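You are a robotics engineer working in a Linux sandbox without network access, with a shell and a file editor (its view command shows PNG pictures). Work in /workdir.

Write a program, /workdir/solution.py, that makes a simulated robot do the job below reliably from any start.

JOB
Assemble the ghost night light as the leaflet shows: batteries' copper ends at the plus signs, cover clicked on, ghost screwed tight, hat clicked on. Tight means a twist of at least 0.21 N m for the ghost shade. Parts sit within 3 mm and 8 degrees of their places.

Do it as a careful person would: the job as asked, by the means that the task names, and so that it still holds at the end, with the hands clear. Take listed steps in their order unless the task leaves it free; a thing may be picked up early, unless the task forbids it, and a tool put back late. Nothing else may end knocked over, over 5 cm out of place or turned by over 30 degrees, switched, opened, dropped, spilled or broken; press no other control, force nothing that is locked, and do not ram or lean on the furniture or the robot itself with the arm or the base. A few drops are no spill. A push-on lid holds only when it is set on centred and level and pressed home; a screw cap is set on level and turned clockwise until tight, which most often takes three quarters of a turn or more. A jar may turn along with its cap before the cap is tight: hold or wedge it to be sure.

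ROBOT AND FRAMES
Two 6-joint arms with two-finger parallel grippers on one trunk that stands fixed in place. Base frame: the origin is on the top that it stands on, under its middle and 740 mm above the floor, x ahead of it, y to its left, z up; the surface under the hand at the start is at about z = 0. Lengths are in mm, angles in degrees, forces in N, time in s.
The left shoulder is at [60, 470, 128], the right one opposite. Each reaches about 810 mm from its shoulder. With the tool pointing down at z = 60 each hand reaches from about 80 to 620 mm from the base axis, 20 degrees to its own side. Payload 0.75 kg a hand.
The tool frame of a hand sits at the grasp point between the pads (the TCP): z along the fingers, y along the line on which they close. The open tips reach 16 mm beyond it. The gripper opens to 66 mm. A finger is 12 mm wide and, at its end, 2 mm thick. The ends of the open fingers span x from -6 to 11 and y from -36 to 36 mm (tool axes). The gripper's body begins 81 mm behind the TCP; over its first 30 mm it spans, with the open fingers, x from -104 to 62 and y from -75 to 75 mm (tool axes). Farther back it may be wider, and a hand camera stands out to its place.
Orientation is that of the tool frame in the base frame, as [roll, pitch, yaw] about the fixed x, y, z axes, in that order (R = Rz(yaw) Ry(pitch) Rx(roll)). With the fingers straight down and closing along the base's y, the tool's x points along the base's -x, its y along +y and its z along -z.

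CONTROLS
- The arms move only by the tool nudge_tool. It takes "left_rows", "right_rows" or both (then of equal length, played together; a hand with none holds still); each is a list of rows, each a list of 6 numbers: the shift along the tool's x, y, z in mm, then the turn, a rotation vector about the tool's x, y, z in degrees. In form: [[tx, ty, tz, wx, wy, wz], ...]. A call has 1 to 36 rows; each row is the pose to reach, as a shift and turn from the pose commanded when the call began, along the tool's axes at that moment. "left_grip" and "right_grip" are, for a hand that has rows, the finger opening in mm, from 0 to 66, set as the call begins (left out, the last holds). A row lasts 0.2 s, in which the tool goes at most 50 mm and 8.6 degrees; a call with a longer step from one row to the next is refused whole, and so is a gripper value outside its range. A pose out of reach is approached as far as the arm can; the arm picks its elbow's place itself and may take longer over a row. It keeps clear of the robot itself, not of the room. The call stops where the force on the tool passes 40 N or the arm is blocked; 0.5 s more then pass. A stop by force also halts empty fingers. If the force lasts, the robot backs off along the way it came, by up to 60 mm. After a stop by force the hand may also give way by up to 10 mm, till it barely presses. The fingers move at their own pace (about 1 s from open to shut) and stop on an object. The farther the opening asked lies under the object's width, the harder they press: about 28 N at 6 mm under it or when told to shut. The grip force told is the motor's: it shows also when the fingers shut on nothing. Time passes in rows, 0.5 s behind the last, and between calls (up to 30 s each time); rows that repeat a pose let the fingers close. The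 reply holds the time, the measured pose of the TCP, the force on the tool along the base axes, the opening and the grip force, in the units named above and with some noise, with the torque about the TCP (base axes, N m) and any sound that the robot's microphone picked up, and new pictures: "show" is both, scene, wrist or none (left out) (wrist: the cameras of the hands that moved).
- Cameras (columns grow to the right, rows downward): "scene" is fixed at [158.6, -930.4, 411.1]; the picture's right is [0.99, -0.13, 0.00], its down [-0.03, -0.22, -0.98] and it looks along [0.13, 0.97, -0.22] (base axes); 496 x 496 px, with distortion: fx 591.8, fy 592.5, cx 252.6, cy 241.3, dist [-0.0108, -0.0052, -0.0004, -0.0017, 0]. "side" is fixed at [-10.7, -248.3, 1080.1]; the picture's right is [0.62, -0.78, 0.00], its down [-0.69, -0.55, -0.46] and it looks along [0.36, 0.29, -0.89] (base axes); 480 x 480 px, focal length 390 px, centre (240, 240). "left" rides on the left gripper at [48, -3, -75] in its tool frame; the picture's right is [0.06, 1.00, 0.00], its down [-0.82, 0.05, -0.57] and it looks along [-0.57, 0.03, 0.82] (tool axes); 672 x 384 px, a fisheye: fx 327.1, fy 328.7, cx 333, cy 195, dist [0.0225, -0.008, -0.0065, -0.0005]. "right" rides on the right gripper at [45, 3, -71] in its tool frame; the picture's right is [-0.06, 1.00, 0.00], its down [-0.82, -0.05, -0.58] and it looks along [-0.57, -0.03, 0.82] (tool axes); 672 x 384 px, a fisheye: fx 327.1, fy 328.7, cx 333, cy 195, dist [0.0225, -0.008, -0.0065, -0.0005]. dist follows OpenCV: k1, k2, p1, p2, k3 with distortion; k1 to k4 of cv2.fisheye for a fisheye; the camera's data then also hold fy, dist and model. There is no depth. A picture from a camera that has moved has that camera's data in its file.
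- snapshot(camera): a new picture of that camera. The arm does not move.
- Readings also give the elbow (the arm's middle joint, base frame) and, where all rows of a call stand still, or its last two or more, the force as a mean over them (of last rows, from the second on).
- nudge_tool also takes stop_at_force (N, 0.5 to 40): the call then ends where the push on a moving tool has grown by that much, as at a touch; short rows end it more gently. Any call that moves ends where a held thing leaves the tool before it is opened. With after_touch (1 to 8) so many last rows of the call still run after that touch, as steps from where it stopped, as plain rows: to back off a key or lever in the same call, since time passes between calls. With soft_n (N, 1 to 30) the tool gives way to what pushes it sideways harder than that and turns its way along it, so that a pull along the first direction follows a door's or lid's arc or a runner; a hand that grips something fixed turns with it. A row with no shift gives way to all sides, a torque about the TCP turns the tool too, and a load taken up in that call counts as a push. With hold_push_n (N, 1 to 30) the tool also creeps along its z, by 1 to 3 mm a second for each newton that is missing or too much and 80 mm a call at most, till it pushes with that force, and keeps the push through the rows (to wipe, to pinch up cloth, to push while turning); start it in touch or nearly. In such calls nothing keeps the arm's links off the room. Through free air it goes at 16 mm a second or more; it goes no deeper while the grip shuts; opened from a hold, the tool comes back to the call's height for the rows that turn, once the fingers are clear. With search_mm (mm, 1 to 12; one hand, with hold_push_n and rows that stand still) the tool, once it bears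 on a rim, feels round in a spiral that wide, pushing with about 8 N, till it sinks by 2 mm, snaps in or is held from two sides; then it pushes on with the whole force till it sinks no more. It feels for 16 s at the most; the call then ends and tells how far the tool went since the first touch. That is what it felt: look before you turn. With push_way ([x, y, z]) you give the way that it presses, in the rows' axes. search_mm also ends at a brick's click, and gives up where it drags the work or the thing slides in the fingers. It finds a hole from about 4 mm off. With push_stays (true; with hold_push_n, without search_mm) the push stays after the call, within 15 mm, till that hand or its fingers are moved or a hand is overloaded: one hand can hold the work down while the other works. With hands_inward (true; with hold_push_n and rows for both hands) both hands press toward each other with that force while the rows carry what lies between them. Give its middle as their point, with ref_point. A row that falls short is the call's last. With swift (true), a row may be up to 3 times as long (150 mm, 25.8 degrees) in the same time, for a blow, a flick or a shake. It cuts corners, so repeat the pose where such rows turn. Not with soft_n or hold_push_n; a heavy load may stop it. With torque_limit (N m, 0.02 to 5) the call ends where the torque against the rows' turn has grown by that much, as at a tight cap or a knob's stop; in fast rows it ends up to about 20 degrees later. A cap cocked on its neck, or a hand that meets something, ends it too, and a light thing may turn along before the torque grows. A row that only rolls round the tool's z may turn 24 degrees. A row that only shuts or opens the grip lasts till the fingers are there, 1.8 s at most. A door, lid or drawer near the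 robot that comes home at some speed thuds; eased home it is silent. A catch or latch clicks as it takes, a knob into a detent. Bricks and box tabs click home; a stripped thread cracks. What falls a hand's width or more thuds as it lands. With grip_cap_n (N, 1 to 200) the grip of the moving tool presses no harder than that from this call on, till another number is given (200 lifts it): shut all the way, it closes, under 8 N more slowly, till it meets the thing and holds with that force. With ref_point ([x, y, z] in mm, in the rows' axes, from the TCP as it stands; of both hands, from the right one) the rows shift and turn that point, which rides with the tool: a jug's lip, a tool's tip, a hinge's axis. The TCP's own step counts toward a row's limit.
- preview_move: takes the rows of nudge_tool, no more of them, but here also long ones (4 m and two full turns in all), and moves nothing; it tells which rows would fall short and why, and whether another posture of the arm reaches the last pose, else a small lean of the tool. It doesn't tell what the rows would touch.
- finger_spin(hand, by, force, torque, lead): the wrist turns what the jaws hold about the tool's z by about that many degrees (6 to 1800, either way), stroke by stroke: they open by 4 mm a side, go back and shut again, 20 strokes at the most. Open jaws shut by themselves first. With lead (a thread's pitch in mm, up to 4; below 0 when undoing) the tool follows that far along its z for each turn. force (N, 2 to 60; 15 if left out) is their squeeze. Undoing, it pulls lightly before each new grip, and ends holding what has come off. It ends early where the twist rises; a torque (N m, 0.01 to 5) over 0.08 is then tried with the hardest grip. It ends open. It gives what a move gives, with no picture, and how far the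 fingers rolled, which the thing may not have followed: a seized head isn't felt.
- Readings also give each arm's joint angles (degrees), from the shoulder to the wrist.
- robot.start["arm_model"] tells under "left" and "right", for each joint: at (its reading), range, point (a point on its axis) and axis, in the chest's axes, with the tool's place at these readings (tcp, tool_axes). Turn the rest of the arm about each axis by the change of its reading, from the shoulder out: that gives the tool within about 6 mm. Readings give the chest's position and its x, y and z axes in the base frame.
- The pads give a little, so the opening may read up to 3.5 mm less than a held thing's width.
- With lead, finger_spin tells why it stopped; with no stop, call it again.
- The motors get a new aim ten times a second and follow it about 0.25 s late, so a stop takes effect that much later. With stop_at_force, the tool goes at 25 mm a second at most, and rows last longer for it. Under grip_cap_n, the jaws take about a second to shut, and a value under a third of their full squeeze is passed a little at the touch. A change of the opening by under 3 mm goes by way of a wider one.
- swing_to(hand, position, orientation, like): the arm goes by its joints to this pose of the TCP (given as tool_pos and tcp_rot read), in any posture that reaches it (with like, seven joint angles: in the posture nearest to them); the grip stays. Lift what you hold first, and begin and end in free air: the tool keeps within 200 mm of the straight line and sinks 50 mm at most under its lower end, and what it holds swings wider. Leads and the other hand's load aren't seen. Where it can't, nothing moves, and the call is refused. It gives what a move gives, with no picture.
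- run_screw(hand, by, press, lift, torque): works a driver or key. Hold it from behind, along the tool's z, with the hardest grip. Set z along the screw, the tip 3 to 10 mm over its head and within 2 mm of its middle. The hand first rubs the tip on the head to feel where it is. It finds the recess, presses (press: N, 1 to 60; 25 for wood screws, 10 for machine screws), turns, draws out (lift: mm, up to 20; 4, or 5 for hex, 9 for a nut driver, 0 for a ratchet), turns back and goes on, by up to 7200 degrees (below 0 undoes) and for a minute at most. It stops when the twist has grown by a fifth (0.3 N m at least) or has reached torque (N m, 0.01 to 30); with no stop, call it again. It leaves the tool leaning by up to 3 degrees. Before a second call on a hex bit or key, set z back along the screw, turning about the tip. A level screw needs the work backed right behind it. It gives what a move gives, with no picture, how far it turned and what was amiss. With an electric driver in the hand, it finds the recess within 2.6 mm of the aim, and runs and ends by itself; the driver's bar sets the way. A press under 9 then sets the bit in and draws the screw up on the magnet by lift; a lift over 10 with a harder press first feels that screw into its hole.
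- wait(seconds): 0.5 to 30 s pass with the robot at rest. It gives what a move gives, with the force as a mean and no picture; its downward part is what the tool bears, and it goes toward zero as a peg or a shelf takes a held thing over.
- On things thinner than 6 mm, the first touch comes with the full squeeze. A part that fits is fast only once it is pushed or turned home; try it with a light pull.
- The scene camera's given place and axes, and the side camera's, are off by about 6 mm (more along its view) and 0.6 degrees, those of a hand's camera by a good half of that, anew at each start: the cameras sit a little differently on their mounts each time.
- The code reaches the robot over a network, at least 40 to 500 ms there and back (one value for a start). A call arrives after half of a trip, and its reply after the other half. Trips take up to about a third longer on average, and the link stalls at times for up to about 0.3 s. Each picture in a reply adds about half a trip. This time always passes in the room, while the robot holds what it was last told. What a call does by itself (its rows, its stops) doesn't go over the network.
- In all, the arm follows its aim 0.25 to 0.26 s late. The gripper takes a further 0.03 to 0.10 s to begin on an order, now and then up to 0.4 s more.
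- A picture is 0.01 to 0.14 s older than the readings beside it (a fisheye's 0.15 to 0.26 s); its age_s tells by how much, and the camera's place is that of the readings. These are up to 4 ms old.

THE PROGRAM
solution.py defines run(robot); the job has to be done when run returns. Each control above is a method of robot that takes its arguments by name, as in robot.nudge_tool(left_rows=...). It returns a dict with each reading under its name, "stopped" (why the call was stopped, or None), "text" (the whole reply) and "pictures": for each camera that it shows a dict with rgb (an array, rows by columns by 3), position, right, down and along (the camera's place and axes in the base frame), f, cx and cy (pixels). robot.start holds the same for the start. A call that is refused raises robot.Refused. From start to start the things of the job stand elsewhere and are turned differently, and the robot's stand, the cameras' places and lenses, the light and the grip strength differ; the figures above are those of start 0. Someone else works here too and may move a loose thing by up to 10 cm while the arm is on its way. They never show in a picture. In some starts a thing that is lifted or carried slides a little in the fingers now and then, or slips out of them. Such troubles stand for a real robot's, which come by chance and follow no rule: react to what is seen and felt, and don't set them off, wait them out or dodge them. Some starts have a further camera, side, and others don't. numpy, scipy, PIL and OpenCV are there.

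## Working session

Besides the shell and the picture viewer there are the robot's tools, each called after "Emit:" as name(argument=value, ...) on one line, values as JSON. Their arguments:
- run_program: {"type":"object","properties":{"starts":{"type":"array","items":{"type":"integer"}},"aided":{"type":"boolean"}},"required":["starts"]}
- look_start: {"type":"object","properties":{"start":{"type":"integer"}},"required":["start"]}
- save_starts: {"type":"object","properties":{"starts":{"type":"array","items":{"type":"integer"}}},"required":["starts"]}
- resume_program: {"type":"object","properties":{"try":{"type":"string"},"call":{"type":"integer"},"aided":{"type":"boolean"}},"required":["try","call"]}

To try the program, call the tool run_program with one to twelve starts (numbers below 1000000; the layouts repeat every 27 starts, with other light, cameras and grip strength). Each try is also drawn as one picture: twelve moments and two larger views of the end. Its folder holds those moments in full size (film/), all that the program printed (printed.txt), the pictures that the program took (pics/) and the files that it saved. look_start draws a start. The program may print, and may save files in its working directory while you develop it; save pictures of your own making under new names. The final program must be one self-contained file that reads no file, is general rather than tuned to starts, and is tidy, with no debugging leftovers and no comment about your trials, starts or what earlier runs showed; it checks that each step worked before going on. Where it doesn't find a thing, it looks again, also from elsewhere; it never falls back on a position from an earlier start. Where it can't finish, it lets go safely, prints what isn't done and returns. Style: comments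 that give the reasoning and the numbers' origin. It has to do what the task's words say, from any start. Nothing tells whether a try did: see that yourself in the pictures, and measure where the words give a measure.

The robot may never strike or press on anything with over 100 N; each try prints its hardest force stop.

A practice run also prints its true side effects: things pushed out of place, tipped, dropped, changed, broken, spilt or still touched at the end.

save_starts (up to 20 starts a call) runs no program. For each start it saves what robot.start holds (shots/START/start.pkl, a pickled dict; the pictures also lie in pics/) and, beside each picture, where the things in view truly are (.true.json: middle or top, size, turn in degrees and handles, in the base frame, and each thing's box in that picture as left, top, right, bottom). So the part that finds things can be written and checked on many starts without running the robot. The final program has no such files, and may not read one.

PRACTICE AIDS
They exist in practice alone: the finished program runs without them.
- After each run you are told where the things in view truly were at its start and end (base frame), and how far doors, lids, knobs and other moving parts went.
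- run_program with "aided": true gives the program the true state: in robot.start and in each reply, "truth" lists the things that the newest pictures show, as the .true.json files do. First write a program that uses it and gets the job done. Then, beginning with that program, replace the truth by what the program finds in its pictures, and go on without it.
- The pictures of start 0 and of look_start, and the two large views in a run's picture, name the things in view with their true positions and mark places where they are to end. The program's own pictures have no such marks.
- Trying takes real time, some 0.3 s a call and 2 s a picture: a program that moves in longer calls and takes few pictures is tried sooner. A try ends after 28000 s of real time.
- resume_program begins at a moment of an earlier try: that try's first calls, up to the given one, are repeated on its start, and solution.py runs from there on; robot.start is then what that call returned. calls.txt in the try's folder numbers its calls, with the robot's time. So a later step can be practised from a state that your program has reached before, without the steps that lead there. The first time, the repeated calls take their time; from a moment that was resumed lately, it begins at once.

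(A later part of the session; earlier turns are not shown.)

```bash
cd /workdir && ls src dev keep && wc -l src/* && cat src/70_job.py
```

```text
dev:
agr.py
bstat.py
build.sh
bz.py
bz2.py
c.sh
cal1.pkl
cal2.pkl
cal5.pkl
calib5.py
cam.py
drop.py
drops.py
ed.py
fingerfit.py
gr.py
jac.py
jl.py
kin.py
lg.sh
lowstat.py
lp.py
mkstate.py
mont.py
off.py
only.py
ov.py
rest.py
runpics.py
seq.py
shapefit.py
sol.py
srch.py
state.py
summ.py
t.py
trace.py
tri.py
twstat.py
views.py
x1.py
x2.py
x3.py
x4.py
x5.py
x6.py
x7.py
x8.py
x9.py
xlib.py
y1.py
y2.py
y3.py
z1.py
z2.py
zs.py

keep:
v1.py

src:
00_head.py
10_geometry.py
20_shapes.py
25_models.py
30_picture.py
40_kin.py
50_hand.py
60_parts.py
65_bench.py
68_grasp.py
70_job.py
80_run.py
    9 src/00_head.py
   80 src/10_geometry.py
  106 src/20_shapes.py
   96 src/25_models.py
  188 src/30_picture.py
  131 src/40_kin.py
  203 src/50_hand.py
  118 src/60_parts.py
  185 src/65_bench.py
   79 src/68_grasp.py
  356 src/70_job.py
   20 src/80_run.py
 1571 total
# ------------------------------------------------------------------- the job

# The last joint turns 175 degrees either way.
STROKE_END = 165.0
# The thread runs freely for two turns but its last 30 degrees, over which the twist rises.
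FREE_RUN = 685.0
# The job asks for 0.21 N m. The cover is twisted out of its snap from about 0.35.
TIGHT = 0.265


def screwed(angle):
    return shift(0, 0, THREAD_PITCH * angle / 360) @ turn(Z * angle)


class Job:
    """The steps of the leaflet. `kind` is the part being worked on, `held` its pose in the hand."""

    def __init__(self, robot):
        self.hand = Hand(robot)
        self.bench = Bench(self.hand)
        self.kind = self.held = self.last_seen = None
        self.turned = 0.0

    # Picking up and carrying

    def watch(self, reach, spread=None, shape=None):
        """See the part again where it should lie: someone may have moved it."""
        pose = spot(self.hand.look(), shape or self.kind.shape, self.last_seen, reach, spread or self.kind.spread)
        if pose is None:
            raise Trouble(f"the {self.kind.name} isn't where it was")
        self.last_seen = pose
        return pose

    def watch_lying(self, reach):
        """From close by, a part on its side shows little more than its top, which tells nothing new."""
        if norm(carry(self.last_seen, Z * self.kind.grip_height) - self.hand.eye) < 120:
            return self.last_seen
        return self.watch(reach, (8, 8, 8, 1, 1, 0.01), self.kind.fallen.shape)

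    def measure_battery(self, heading):
        """A battery may lie on the wooden rest, or with one end on it: look from both its
        sides, first from the one that is harder to reach."""
        hand, back = self.hand, shift(0, 0, -135)
        facing = tool_pose(self.last_seen[:3, 3], heading, -8)
        swing = X * np.copysign(12, facing[:3, 1] @ (facing[:3, 3] - SHOULDER))
        view = within_reach(facing @ turn(swing) @ back, ahead=135)
        self.bench.cross_to(view, grip=WIDE_OPEN)
        sighting = self.watch(30), hand.eye
        hand.travel(view @ inv(back) @ turn(-2 * swing) @ back)
        self.last_seen = triangulated_battery([sighting, (self.watch(30), hand.eye)])
        return self.last_seen[2, 3]

    def watch_battery(self, reach, height):
        """Its size in the picture tells a battery's height only from close by; then it is about
        as good as the height that was measured, and their mean is good to 0.7 mm."""
        pose, eye = self.watch(reach, (8, 8, 4, 0.01, 0.05, 10)), self.hand.eye
        if norm(pose[:3, 3] - eye) < 120:
            height = (height + pose[2, 3]) / 2
        self.last_seen = along_sight(pose, eye, height if height > BATTERY_RADIUS + 1.8 else BATTERY_RADIUS)
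        return self.last_seen

    def fetch(self, kind):
        """Pick up a part, unless it is still held from the last try."""
        if self.holding():
            return
        hand, self.kind = self.hand, kind
        self.last_seen = self.bench.claim(kind, self.last_seen)
        heading, lean, opening = choose_grasp(kind, self.last_seen, self.bench.obstacles())
        move, watch = self.bench.cross_to, self.watch_lying if tilt_of(self.last_seen) > 60 else self.watch
        if kind is BATTERY:
            move, watch = hand.travel, partial(self.watch_battery, height=self.measure_battery(heading))
        # From this far back the fingertips are 10 mm over the part's top.
        clear = kind.top - kind.grip_height + TIP + 10
        move(grasp_at(kind, self.last_seen, heading, lean) @ shift(0, 0, -clear - 35), grip=opening)
        # The joints' lag stays the same only while they keep moving one way, so each move goes down.
        # They creep on by the last 1.5 mm.
        for back, reach in ((clear, 30), (8, 20), (1.5, 12)):
            goal = within_reach(grasp_at(kind, watch(reach), heading, lean) @ shift(0, 0, -back))
            hand.approach(goal)
            hand.align(goal @ shift(0, 0, max(goal[2, 3] - hand.pose[2, 3], 0)), 0.8 if back < 5 else 2.0, sink=back < 5)
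        # A fingertip may catch on an edge beside the part: then try a little higher.
        for reach in (8, 30, 30):
            held = centred(kind, inv(hand.pose) @ watch(reach))
            if kind.widths[0] < hand.grip(0) < kind.widths[1]:
                self.held = held
                return
            hand.grip(opening)
            hand.back_out(hand.pose, 1.5)
        hand.back_out(hand.pose, 50)
        raise Trouble(f"the fingers missed the {kind.name}")

    def holding(self):
        if self.held is not None and self.hand.opening < 4:
            self.last_seen, self.held = self.hand.pose, None
        return self.held is not None

    def carry_to(self, goal):
        self.bench.carry_to(goal, carry(self.held, self.kind.shape.points))

    def set_down(self, doubt=0):
        """Stand the part where one stood at first, `doubt` mm too high. A battery's place may be on the wooden rest."""
        kind = self.kind
        places = [pose[:3, 3] for other, pose in self.bench.homes if (other is BATTERY) == (kind is BATTERY)]
        rest = raised(choose_rest(kind, self.held, places, self.bench.obstacles()), 2 + doubt + 4 * (kind is BATTERY))
        self.carry_to(raised(rest, 30))
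        for height in (12, 0):
            self.hand.approach(raised(rest, height), pace=4)
        self.let_go(WIDE_OPEN if kind is HAT else kind.openings[-1])

    def let_go(self, opening):
        self.last_seen, self.held = self.hand.pose, None
        self.hand.grip(opening)
        self.hand.back_out(self.last_seen, 80)

    # Putting in place. A seat is a part's pose in the base's axes.

    def inspect(self):
        """See how the part sits in the fingers, where it may slide or swing, and the base past it."""
        hand, kind = self.hand, self.kind
        picture = hand.look()
        unmoved = (1.5, 0.3, 3, 0.01, 0.05, 1) if kind is BATTERY else (1.5, 0.3, 1, 0.5, 4, 3)
        slid = [(drop, 40, (6, 0.5, 6, 1, 12, 10)) for drop in np.arange(0, kind.top - kind.grip_height + TIP, 12)]
        for drop, reach, spread in [(0, 8, unmoved)] + slid:
            guess = raised(self.held, drop)
            pose = spot(picture, kind.shape, hand.pose @ guess, reach, spread, within=guess)
            if pose is not None:
                self.held = inv(hand.pose) @ pose
                if kind is BATTERY and abs(self.held[2, 3] - guess[2, 3] - 0.7) < 2.2:
                    self.held = along_sight(self.held, hand.mount[:3, 3], guess[2, 3])
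                picture.hide(kind.shape, inv(hand.mount) @ self.held)
                self.bench.sight_base(picture)
                return
        self.set_down(doubt=10)
        raise Trouble(f"the {kind.name} doesn't sit right in the fingers")

    def tool_for(self, seat):
        return self.bench.base @ seat @ inv(self.held)

    def easiest(self, seats):
        """Of seats that come to the same, the one that suits the wrist best."""
        seats = [seat for seat in seats if reachable(self.tool_for(seat)) and tilt_of(self.tool_for(seat)) > 145]
        if not seats or (self.kind is BATTERY and abs(self.held[0, 3]) > 9):
            self.set_down()
            raise Trouble(f"the {self.kind.name} can't be brought to its place as it is held")
        return min(seats, key=lambda seat: norm(joints_for(self.tool_for(seat))[[3, 5]] * (3, 1)))

    def hover(self, seat, heights):
        """Bring the part down over its seat, looking again at each height."""
        self.carry_to(raised(self.tool_for(seat), heights[0]))
        for height in heights[1:]:
            self.inspect()
            self.hand.approach(raised(self.tool_for(seat), height))

    def height_over(self, seat):
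        return (self.hand.pose @ self.held)[2, 3] - seat[2, 3]

    def lower(self, seat, push, till=-12.0):
        """Go down in small steps till the part snaps in, bears `push` N or is `till` mm over
        its seat. True if it snapped."""
        hand = self.hand
        while not hand.snapped and self.height_over(seat) > till and hand.push < push and hand.lag < 16:
            # Once the part bears on something, steering would only build up a push to the side.
            free = self.height_over(seat) > 4 and hand.push < 4
            hand.nudge(hand.steering(self.tool_for(seat), self.held[:3, 3]) * 0.8 * free + (0, 0, -2, 0, 0, 0))
        return hand.snapped

    def snap_in(self, seat, push, stir=False):
        """Press the part home, or lift it off again. The snaps take half of the `push` allowed."""
        hand = self.hand
        hand.snapped = False
        if stir and not self.lower(seat, 4) and self.height_over(seat) > 2:
            hand.stir(self.tool_for(seat), self.held[:3, 3])
        self.lower(seat, push)
        # A pull would lift a battery in its clips.
        hand.ease_off(0 if self.kind is BATTERY else 7)
        if not hand.snapped:
            hand.back_out(hand.pose, 25)
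        return hand.snapped

    def seen_in(self, kind, seat):
        bench = self.bench
        for view in [None] + BASE_VIEWS:
            picture = bench.view((*bench.base[:2, 3], CROSSING_HEIGHT + 30), *view[1:]) if view else self.hand.look()
            pose = spot(picture, kind.shape, bench.base @ seat, 10, (3, 3, 0.1, 0.1, 0.1, kind.spread[5]))
            if pose is not None and apart(pose, bench.base @ seat) < 3:
                return True
        return False

    def leave_in(self, seat, opening):
        """Let go of the part, and count it as fitted if it is seen in its seat or was heard to snap in and stay."""
        self.let_go(opening)
        if not (self.seen_in(self.kind, seat) or self.hand.snapped):
            raise Trouble(f"the {self.kind.name} doesn't sit in its place")
        self.bench.fitted.append((self.kind, seat))
        self.last_seen = None

    # The steps

    def insert_battery(self):
        self.fetch(BATTERY)
        bed = len(self.bench.fitted)
        seat = shift((-BED_X, BED_X)[bed], 0, BATTERY_SEAT) @ turn(Z * 90 * self.bench.plus_ends[bed])
        # A battery's roll is of no account: take the one that leaves the jaws level.
        across = Y * np.sign(self.held[1, 1])
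        self.held = moved(self.held, np.r_[0, 0, 0, np.cross(self.held[:3, 1], across) / DEG])
        # The bed's slanting contacts take it from 5 mm toward plus to 3 mm toward minus.
        aim = self.easiest([seat @ shift(X)])
        self.hover(aim, (48, 32, 20))
        if not self.snap_in(aim, 14):
            self.set_down()
            raise Trouble("the battery didn't snap in")
        self.leave_in(seat, 20)

    def close_cover(self):
        """The cover looks square, but the plug under it is oblong: each try is a quarter turn on."""
        self.fetch(COVER)
        seat = self.easiest([raised(turn(Z * yaw), COVER_SEAT) for yaw in (0, 180)])
        self.hover(seat, (42, 26, 14))
        if not self.snap_in(seat, 14, stir=True):
            self.held = self.held @ turn(Z * 90)
            raise Trouble("the cover didn't snap on")
        self.hand.popped = False
        self.leave_in(seat, 55)
        self.bench.shape = CLOSED_SHAPE
        self.bench.sight_base(self.hand.look())

    def set_ghost(self):
        self.fetch(GHOST)
        seat = self.easiest([raised(turn(Z * yaw), GHOST_LOOSE) for yaw in range(0, 360, 15)])
        self.hover(seat, (45, 29, 17))
        # The neck goes 6 mm into the ghost before the threads meet. It sinks the last bit by itself, and so sits level.
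        self.hand.snapped = False
        self.lower(seat, 5, till=2.5)
        self.hand.ease_off()
        if self.height_over(seat) > 4.5:
            self.hand.back_out(self.hand.pose, 25)
            raise Trouble("the ghost didn't go over the neck")
        self.leave_in(seat, WIDE_OPEN)

    @property
    def wrist(self):
        """The last joint's angle: it falls as the hand turns clockwise."""
        return joints_for(self.hand.reading)[5]

    def twist(self, angle, pace, torque):
        """Turn the ghost on, following its thread. True if the twist rose by `torque`."""
        hand = self.hand
        aim, wrist, before = hand.aim, joints_for(hand.aim)[5], self.wrist
        try:
            hand.roll(min(angle, wrist + STROKE_END), pace, THREAD_PITCH, torque_limit=torque)
        except Stopped:
            pass
        stopped = "torque" in (hand.reply["stopped"] or "")
        # A stop drops the aim, and the torque counts from a call's start: so take up the aim again,
        # a little short of where the wrist is, which leaves it slack.
        hand.send([aim @ screwed(wrist - self.wrist - 0.5)] * 2)
        self.turned += before - self.wrist
        self.bench.fitted[-1] = GHOST, self.bench.fitted[-1][1] @ screwed(self.wrist - before)
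        return stopped

    def reach_round_ghost(self):
        """The grasp on the thread's axis with which a stroke begins. The camera's errors turn
        with the hand, so they drop out of the mean of two looks half a turn apart."""
        hand = self.hand
        self.last_seen = self.bench.base @ self.bench.fitted[-1][1]
        heading = bearing(self.last_seen[:3, 3] - SHOULDER) + STROKE_END - 3
        self.bench.cross_to(tool_pose(self.last_seen[:3, 3] + Z * (GHOST.grip_height + 58), heading - 180), grip=WIDE_OPEN)
        for back in (25, 2):
            hand.approach(tool_pose(self.watch(15)[:3, 3] + Z * (GHOST.grip_height + back), heading - 180))
        place = self.watch(8)[:3, 3]
        hand.roll(-180, 15)
        return tool_pose((place + self.watch(12)[:3, 3]) / 2 + Z * GHOST.grip_height, heading)

    def tighten(self):
        """True if the ghost came tight within this stroke. Some 7 N of push keep the cover in its
        snap under the twist. The turn is slow, as a stop comes 0.15 s late. One that comes
        before the thread's last 20 degrees may be the joints' doing, and has to come twice."""
        hand, stops = self.hand, 0
        hand.press(7)
        while stops < 2 and self.wrist > 12 - STROKE_END:
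            stops = stops + 1 + (self.turned > FREE_RUN + 15) if self.twist(43, 1.25, TIGHT) else 0
        hand.ease_off(0)
        return stops >= 2

    def screw_ghost(self):
        hand, stops = self.hand, 0
        grasp = self.reach_round_ghost()
        for _ in range(8):
            free = self.turned < FREE_RUN - 10 and stops < 2
            hand.align(grasp, 0.4)
            # In a light grip the ghost keeps its own axis; a firm one would lever the cover out of its snap.
            if not GHOST.widths[0] < hand.grip(0, 8 if free else 200) < GHOST.widths[1]:
                break
            if free:
                stops += self.twist(FREE_RUN - self.turned, 8, 0.15)
            elif self.tighten() and not hand.popped:
                self.bench.fitted[-1] = GHOST, level(self.bench.fitted[-1][1], GHOST_SEAT)
                self.let_go(WIDE_OPEN)
                self.last_seen = None
                return
            if hand.popped:
                break
            hand.grip(WIDE_OPEN)
            hand.roll(joints_for(hand.aim)[5] - STROKE_END, 20)
        self.let_go(WIDE_OPEN)
        raise Trouble("the ghost didn't come tight")

    def latch_cover(self):
        """If the cover was heard to pop out of its snap, press it home again with the fingertips,
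        on a corner of its plate. The hand leans, so that its body stays over the ghost and the hat."""
        hand, bench = self.hand, self.bench
        if not hand.popped or bench.shape is not CLOSED_SHAPE or self.holding():
            return
        corners = [bench.base @ tool_pose(carry(turn(Z * heading), (-42, 0, GHOST_SEAT)), heading, 36) @ shift(-7, 0, -TIP)
                   for heading in (-135, -45, 45, 135)]
        corners = [goal for goal in corners if reachable(goal) and np.allclose(goal, within_reach(goal))]
        for goal in sorted(corners, key=lambda goal: abs(joints_for(goal)[3])):
            bench.cross_to(goal @ shift(0, 0, -70), grip=0)
            for back in (30, 10):
                hand.approach(goal @ shift(0, 0, -back))
            hand.align(goal, 1.5)
            hand.press(16)
            hand.popped = not hand.snapped
            hand.back_out(hand.pose, 10)
            hand.travel(goal @ shift(0, 0, -70))
            if not hand.popped:
                return
        hand.popped = False
        print("Not sure that the cover is clicked on: a pop was heard, and no snap since.")

    def put_hat(self):
        self.fetch(HAT)
        seat = self.easiest([raised(turn(Z * yaw), GHOST_SEAT + HAT_ON_GHOST) for yaw in range(0, 360, 15)])
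        self.hover(seat, (45, 29, 17))
        if not self.snap_in(seat, 8):
            raise Trouble("the hat didn't snap on")
        self.leave_in(seat, 38)

    def persist(self, step):
        """Try a step till it works out."""
        for _ in range(10):
            try:
                self.latch_cover()
                return step()
            except (Trouble, Stopped) as trouble:
                why = trouble
        raise Stuck(why)

    def withdraw(self):
        """Put down what is still held, and take the hand clear of the work."""
        with suppress(Stopped):
            if self.holding():
                self.set_down()
        with suppress(Stopped):
            self.bench.cross_to(tool_pose(*LOOKOUTS[0]), grip=WIDE_OPEN)
```

```bash
cd /workdir && cat src/00_head.py src/50_hand.py src/80_run.py
```

```text
"""Assemble the ghost night light: two batteries, the cover, the ghost and the hat.

The left hand does it all, guided by its own camera. Things are found by fitting their
known shapes to the edges in a picture. The arm's readings are off by millimetres and
degrees, so it is calibrated on the night light's base, seen from many sides; and before
a part is put in, it is seen in the fingers and the base past it in one picture. A snap
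is checked by its sound, the ghost by its twist, and each part by a look. What has been
moved or has slipped is looked for again, and stood up first if it has fallen over.
"""
# ------------------------------------------------------------------ the hand

TIP = 16.0
WIDE_OPEN = 66.0
# An aim may lie this much nearer to the arm's limits than the pose that it is to bring about.
SLACK = 9.0


def read_pose(reply, side):
    pose = shift(reply[side + "_tool_pos"])
    pose[:3, :3] = Rotation.from_euler("xyz", reply[side + "_tcp_rot"], degrees=True).as_matrix()
    return pose


def camera_pose(data):
    pose = shift(data["position"])
    pose[:3, :3] = Rotation.from_matrix(np.c_[data["right"], data["down"], data["along"]]).as_matrix()
    return pose


def between(start, end, pace, angle=7.5):
    """Poses from start to end, `pace` mm and `angle` degrees apart at most (a row may turn 8.6).
    The tool rolls the long way round where the last joint's stop is in the short one."""
    relative = inv(start) @ end
    spin = np.arctan2(relative[1, 0] - relative[0, 1], relative[0, 0] + relative[1, 1]) / DEG
    ends = joints_for(start), joints_for(end)
    if all(joints is not None for joints in ends):
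        roll = (ends[1] - ends[0]) @ (1, 0, 0, -0.5, 0, -1)
        spin = roll + wrapped(spin - roll)
    swing = to_step(relative @ turn(Z * -spin))
    count = int(max(norm(swing[:3]) / pace, np.hypot(norm(swing[3:]), spin) / angle)) + 1
    return [start @ from_step(swing * part) @ turn(Z * spin * part) for part in np.arange(1, count + 1) / count]


class Stopped(Exception):
    """The robot broke off a move: it met something, or lost what it held."""


class Hand:
    """The left hand with its camera. Its methods take true poses. Rows count from the
    pose last commanded, which no reply tells, so it is kept here as `aim`."""

    def __init__(self, robot):
        self.robot = robot
        self.calibration = Calibration()
        self.snapped = self.popped = False
        self.take(robot.start)
        self.aim = self.reading
        self.given_mount = inv(self.reading) @ camera_pose(robot.start["pictures"]["left"])
        self.mount = self.given_mount
        self.mount_errors = []

    def take(self, reply):
        self.reply = reply
        self.reading = read_pose(reply, "left")
        self.opening = reply["left_grip_width"]
        # On the way down, the joints' friction shows as 5 N of push.
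        self.push = reply["left_ft_force"][2] - 5
        return self.listen(reply)

    def listen(self, reply):
        """Parts go in with a snap and come out with a pop."""
        heard = reply.get("heard") or ""
        self.popped |= "pop" in heard
        self.snapped = (self.snapped or "snap" in heard) and "pop" not in heard
        return reply

    @property
    def pose(self):
        return self.calibration.true(self.reading)

    @property
    def eye(self):
        return carry(self.pose, self.mount[:3, 3])

    @property
    def lag(self):
        """How far the tool stays above its aim."""
        return self.reading[2, 3] - self.aim[2, 3]

    def look(self, at_fingers=False):
        """A picture with its true pose. The camera sits some mm off its given place on the
        hand; the fingers' edges, while nothing is near them, tell where."""
        data = self.listen(self.robot.snapshot(camera="left"))["pictures"]["left"]
        self.reading = camera_pose(data) @ inv(self.given_mount)
        picture = Picture(data)
        if at_fingers:
            edges, expected = FingerEdges(self.opening), inv(self.given_mount)
            fit = picture.fit(edges, expected, (4, 4, 4, 0.2, 0.2, 0.2), picture.slide(edges, expected, 40)[1],
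                              (20, 14, 10, 6, 4, 2, 2))
            if fit.match > 0.6:
                self.mount_errors.append(gap(inv(fit.pose), self.given_mount))
                self.mount = moved(self.given_mount, np.median(self.mount_errors, 0))
        picture.reading, picture.pose = self.reading, self.pose @ self.mount
        for shape in finger_shapes(self.opening):
            picture.hide(shape, inv(self.mount))
        return picture

    def send(self, aims, grip=None, **options):
        """Command these poses, a row each."""
        if grip is not None:
            options["left_grip"] = float(np.clip(grip, 0, WIDE_OPEN))
        for start in range(0, len(aims), 36):
            part = aims[start:start + 36]
            rows = [to_step(inv(self.aim) @ aim).tolist() for aim in part]
            if self.take(self.robot.nudge_tool(left_rows=rows, **options))["stopped"]:
                self.aim = self.reading
                raise Stopped(self.reply["stopped"])
            self.aim = part[-1]
            options.pop("left_grip", None)

    def travel(self, *poses, pace=35.0, **options):
        """Pass through poses. Two rows at rest at the end let the arm catch up."""
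        aims = [self.aim]
        for pose in poses:
            for aim in between(aims[-1], self.calibration.reading(within_reach(pose)), pace):
                aims += between(aims[-1], within_reach(aim, SLACK), pace + 1, 8.4)
        self.send(aims[1:] + aims[-1:] * 2, **options)

    def nudge(self, step, pace=8.0, **options):
        """Move the aim by a step along the base's axes, so that the joints' lag carries over."""
        aims = between(self.aim, within_reach(moved(self.aim, np.asarray(step, float)), SLACK), pace)
        self.send(aims + aims[-1:], **options)

    def approach(self, goal, **options):
        self.nudge(gap(goal, self.pose), **options)

    def miss(self, goal, point):
        return gap(goal @ shift(point), self.pose @ shift(point))

    def swing(self, offset, point):
        """The step that turns the hand about its wrist so that a point of the tool moves by offset."""
        arm = self.aim[:3, 2] * HAND
        angle = np.cross(arm, offset) / (HAND * (HAND + point[2]))
        return np.r_[np.cross(angle, arm), angle / DEG]

    def steering(self, goal, point):
        """The step that brings a point of the tool plumb over where goal has it. The big joints stick
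        and then jump by 1 to 2 mm, so the last bit is made by swinging the hand about its wrist."""
        miss = self.miss(goal, point) * (1, 1, 0, 1, 1, 1)
        if norm(miss[:2]) > 3 or norm(miss[3:5]) > 2.5:
            return gap(goal, self.pose) * (1, 1, 0, 1, 1, 1)
        return self.swing(miss[:3], point) + miss * (0, 0, 0, 0, 0, 1)

    def align(self, goal, within, sink=False):
        """Get the fingertips plumb over their goal and, with `sink`, down to its height or onto
        what they meet first. In free air the push reads 4 N at most."""
        for _ in range(6 if sink else 4):
            if self.push > 6:
                self.ease_off()
                sink = False
            miss = self.miss(goal, Z * 10)
            drop = miss[2] if sink and miss[2] < -1.2 else 0
            if norm(miss[:2]) < within and abs(miss[5]) < 2 and not drop:
                return
            self.nudge(self.steering(goal, Z * 10) + (0, 0, 0.8 * drop, 0, 0, 0))

    def back_out(self, start, height):
        """Rise plumb from start. On turning back the joints break loose one by one, which would
        drag the fingers 4 mm sideways, and the light base with them: so the first bit is steered."""
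        for _ in range(8):
            if self.pose[2, 3] < start[2, 3] + min(height, 9):
                self.nudge(self.steering(start, Z * 10) + (0, 0, min(height, 4), 0, 0, 0))
        if height > 9:
            self.nudge((0, 0, start[2, 3] + height - self.pose[2, 3], 0, 0, 0), pace=10)

    def press(self, push):
        """Go down in small steps till the tool bears `push` N or something snaps in."""
        self.snapped = False
        for _ in range(12):
            if self.push < push and not self.snapped:
                self.nudge((0, 0, -2, 0, 0, 0))

    def ease_off(self, pull=7.0):
        """Take the push off, and a little more: else the fingertips drag what they bear on as
        they open. The joints give 1 mm for 2 N."""
        self.nudge((0, 0, max(self.push + pull, 0) / 2, 0, 0, 0))

    def stir(self, goal, point):
        """Swing a point of the tool over where goal has it, and round that in a spiral."""
        middle = self.miss(goal, point)[:3] * (1, 1, 0)
        offsets = [carry(turn(Z * 45 * row), X * 3.5 * np.sin(row * np.pi / 24)) for row in range(25)]
        self.send([moved(self.aim, self.swing(middle + offset, point)) for offset in offsets])

    def roll(self, angle, pace, lead=0.0, **options):
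        """Turn about the tool's z, clockwise as seen from above, going in by `lead` mm a turn."""
        angles = np.r_[np.linspace(0, angle, int(np.ceil(abs(angle) / pace)) + 1)[1:], angle]
        self.send([self.aim @ shift(0, 0, lead * part / 360) @ turn(Z * part) for part in angles], **options)

    def grip(self, opening, force=200):
        """Set the fingers; they take up to 1.4 s."""
        self.send([self.aim] * 5, grip=opening, grip_cap_n=force)
        return self.opening


def park_right_arm(robot):
    """The job takes one hand; the other goes to its own side if it stands over the work."""
    start = read_pose(robot.start, "right")
    if start[1, 3] > -300:
        poses = between(start, tool_pose((320, -420, 240), 0), 45)
        robot.nudge_tool(right_rows=[to_step(inv(start) @ pose).tolist() for pose in poses[:36]])



def run(robot):
    job = Job(robot)
    steps = {"finding the base and the parts": job.bench.survey,
             "first battery in": job.insert_battery,
             "second battery in": job.insert_battery,
             "cover clicked on": job.close_cover,
             "ghost set on": job.set_ghost,
             "ghost screwed tight": job.screw_ghost,
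             "hat clicked on": job.put_hat,
             "cover still latched": job.latch_cover}
    try:
        park_right_arm(robot)
        for name in list(steps):
            job.persist(steps[name])
            del steps[name]
    except (Stuck, robot.Refused) as why:
        print(f"Can't finish: {why}. Not done: {', '.join(steps)}.")
    finally:
        job.withdraw()
```

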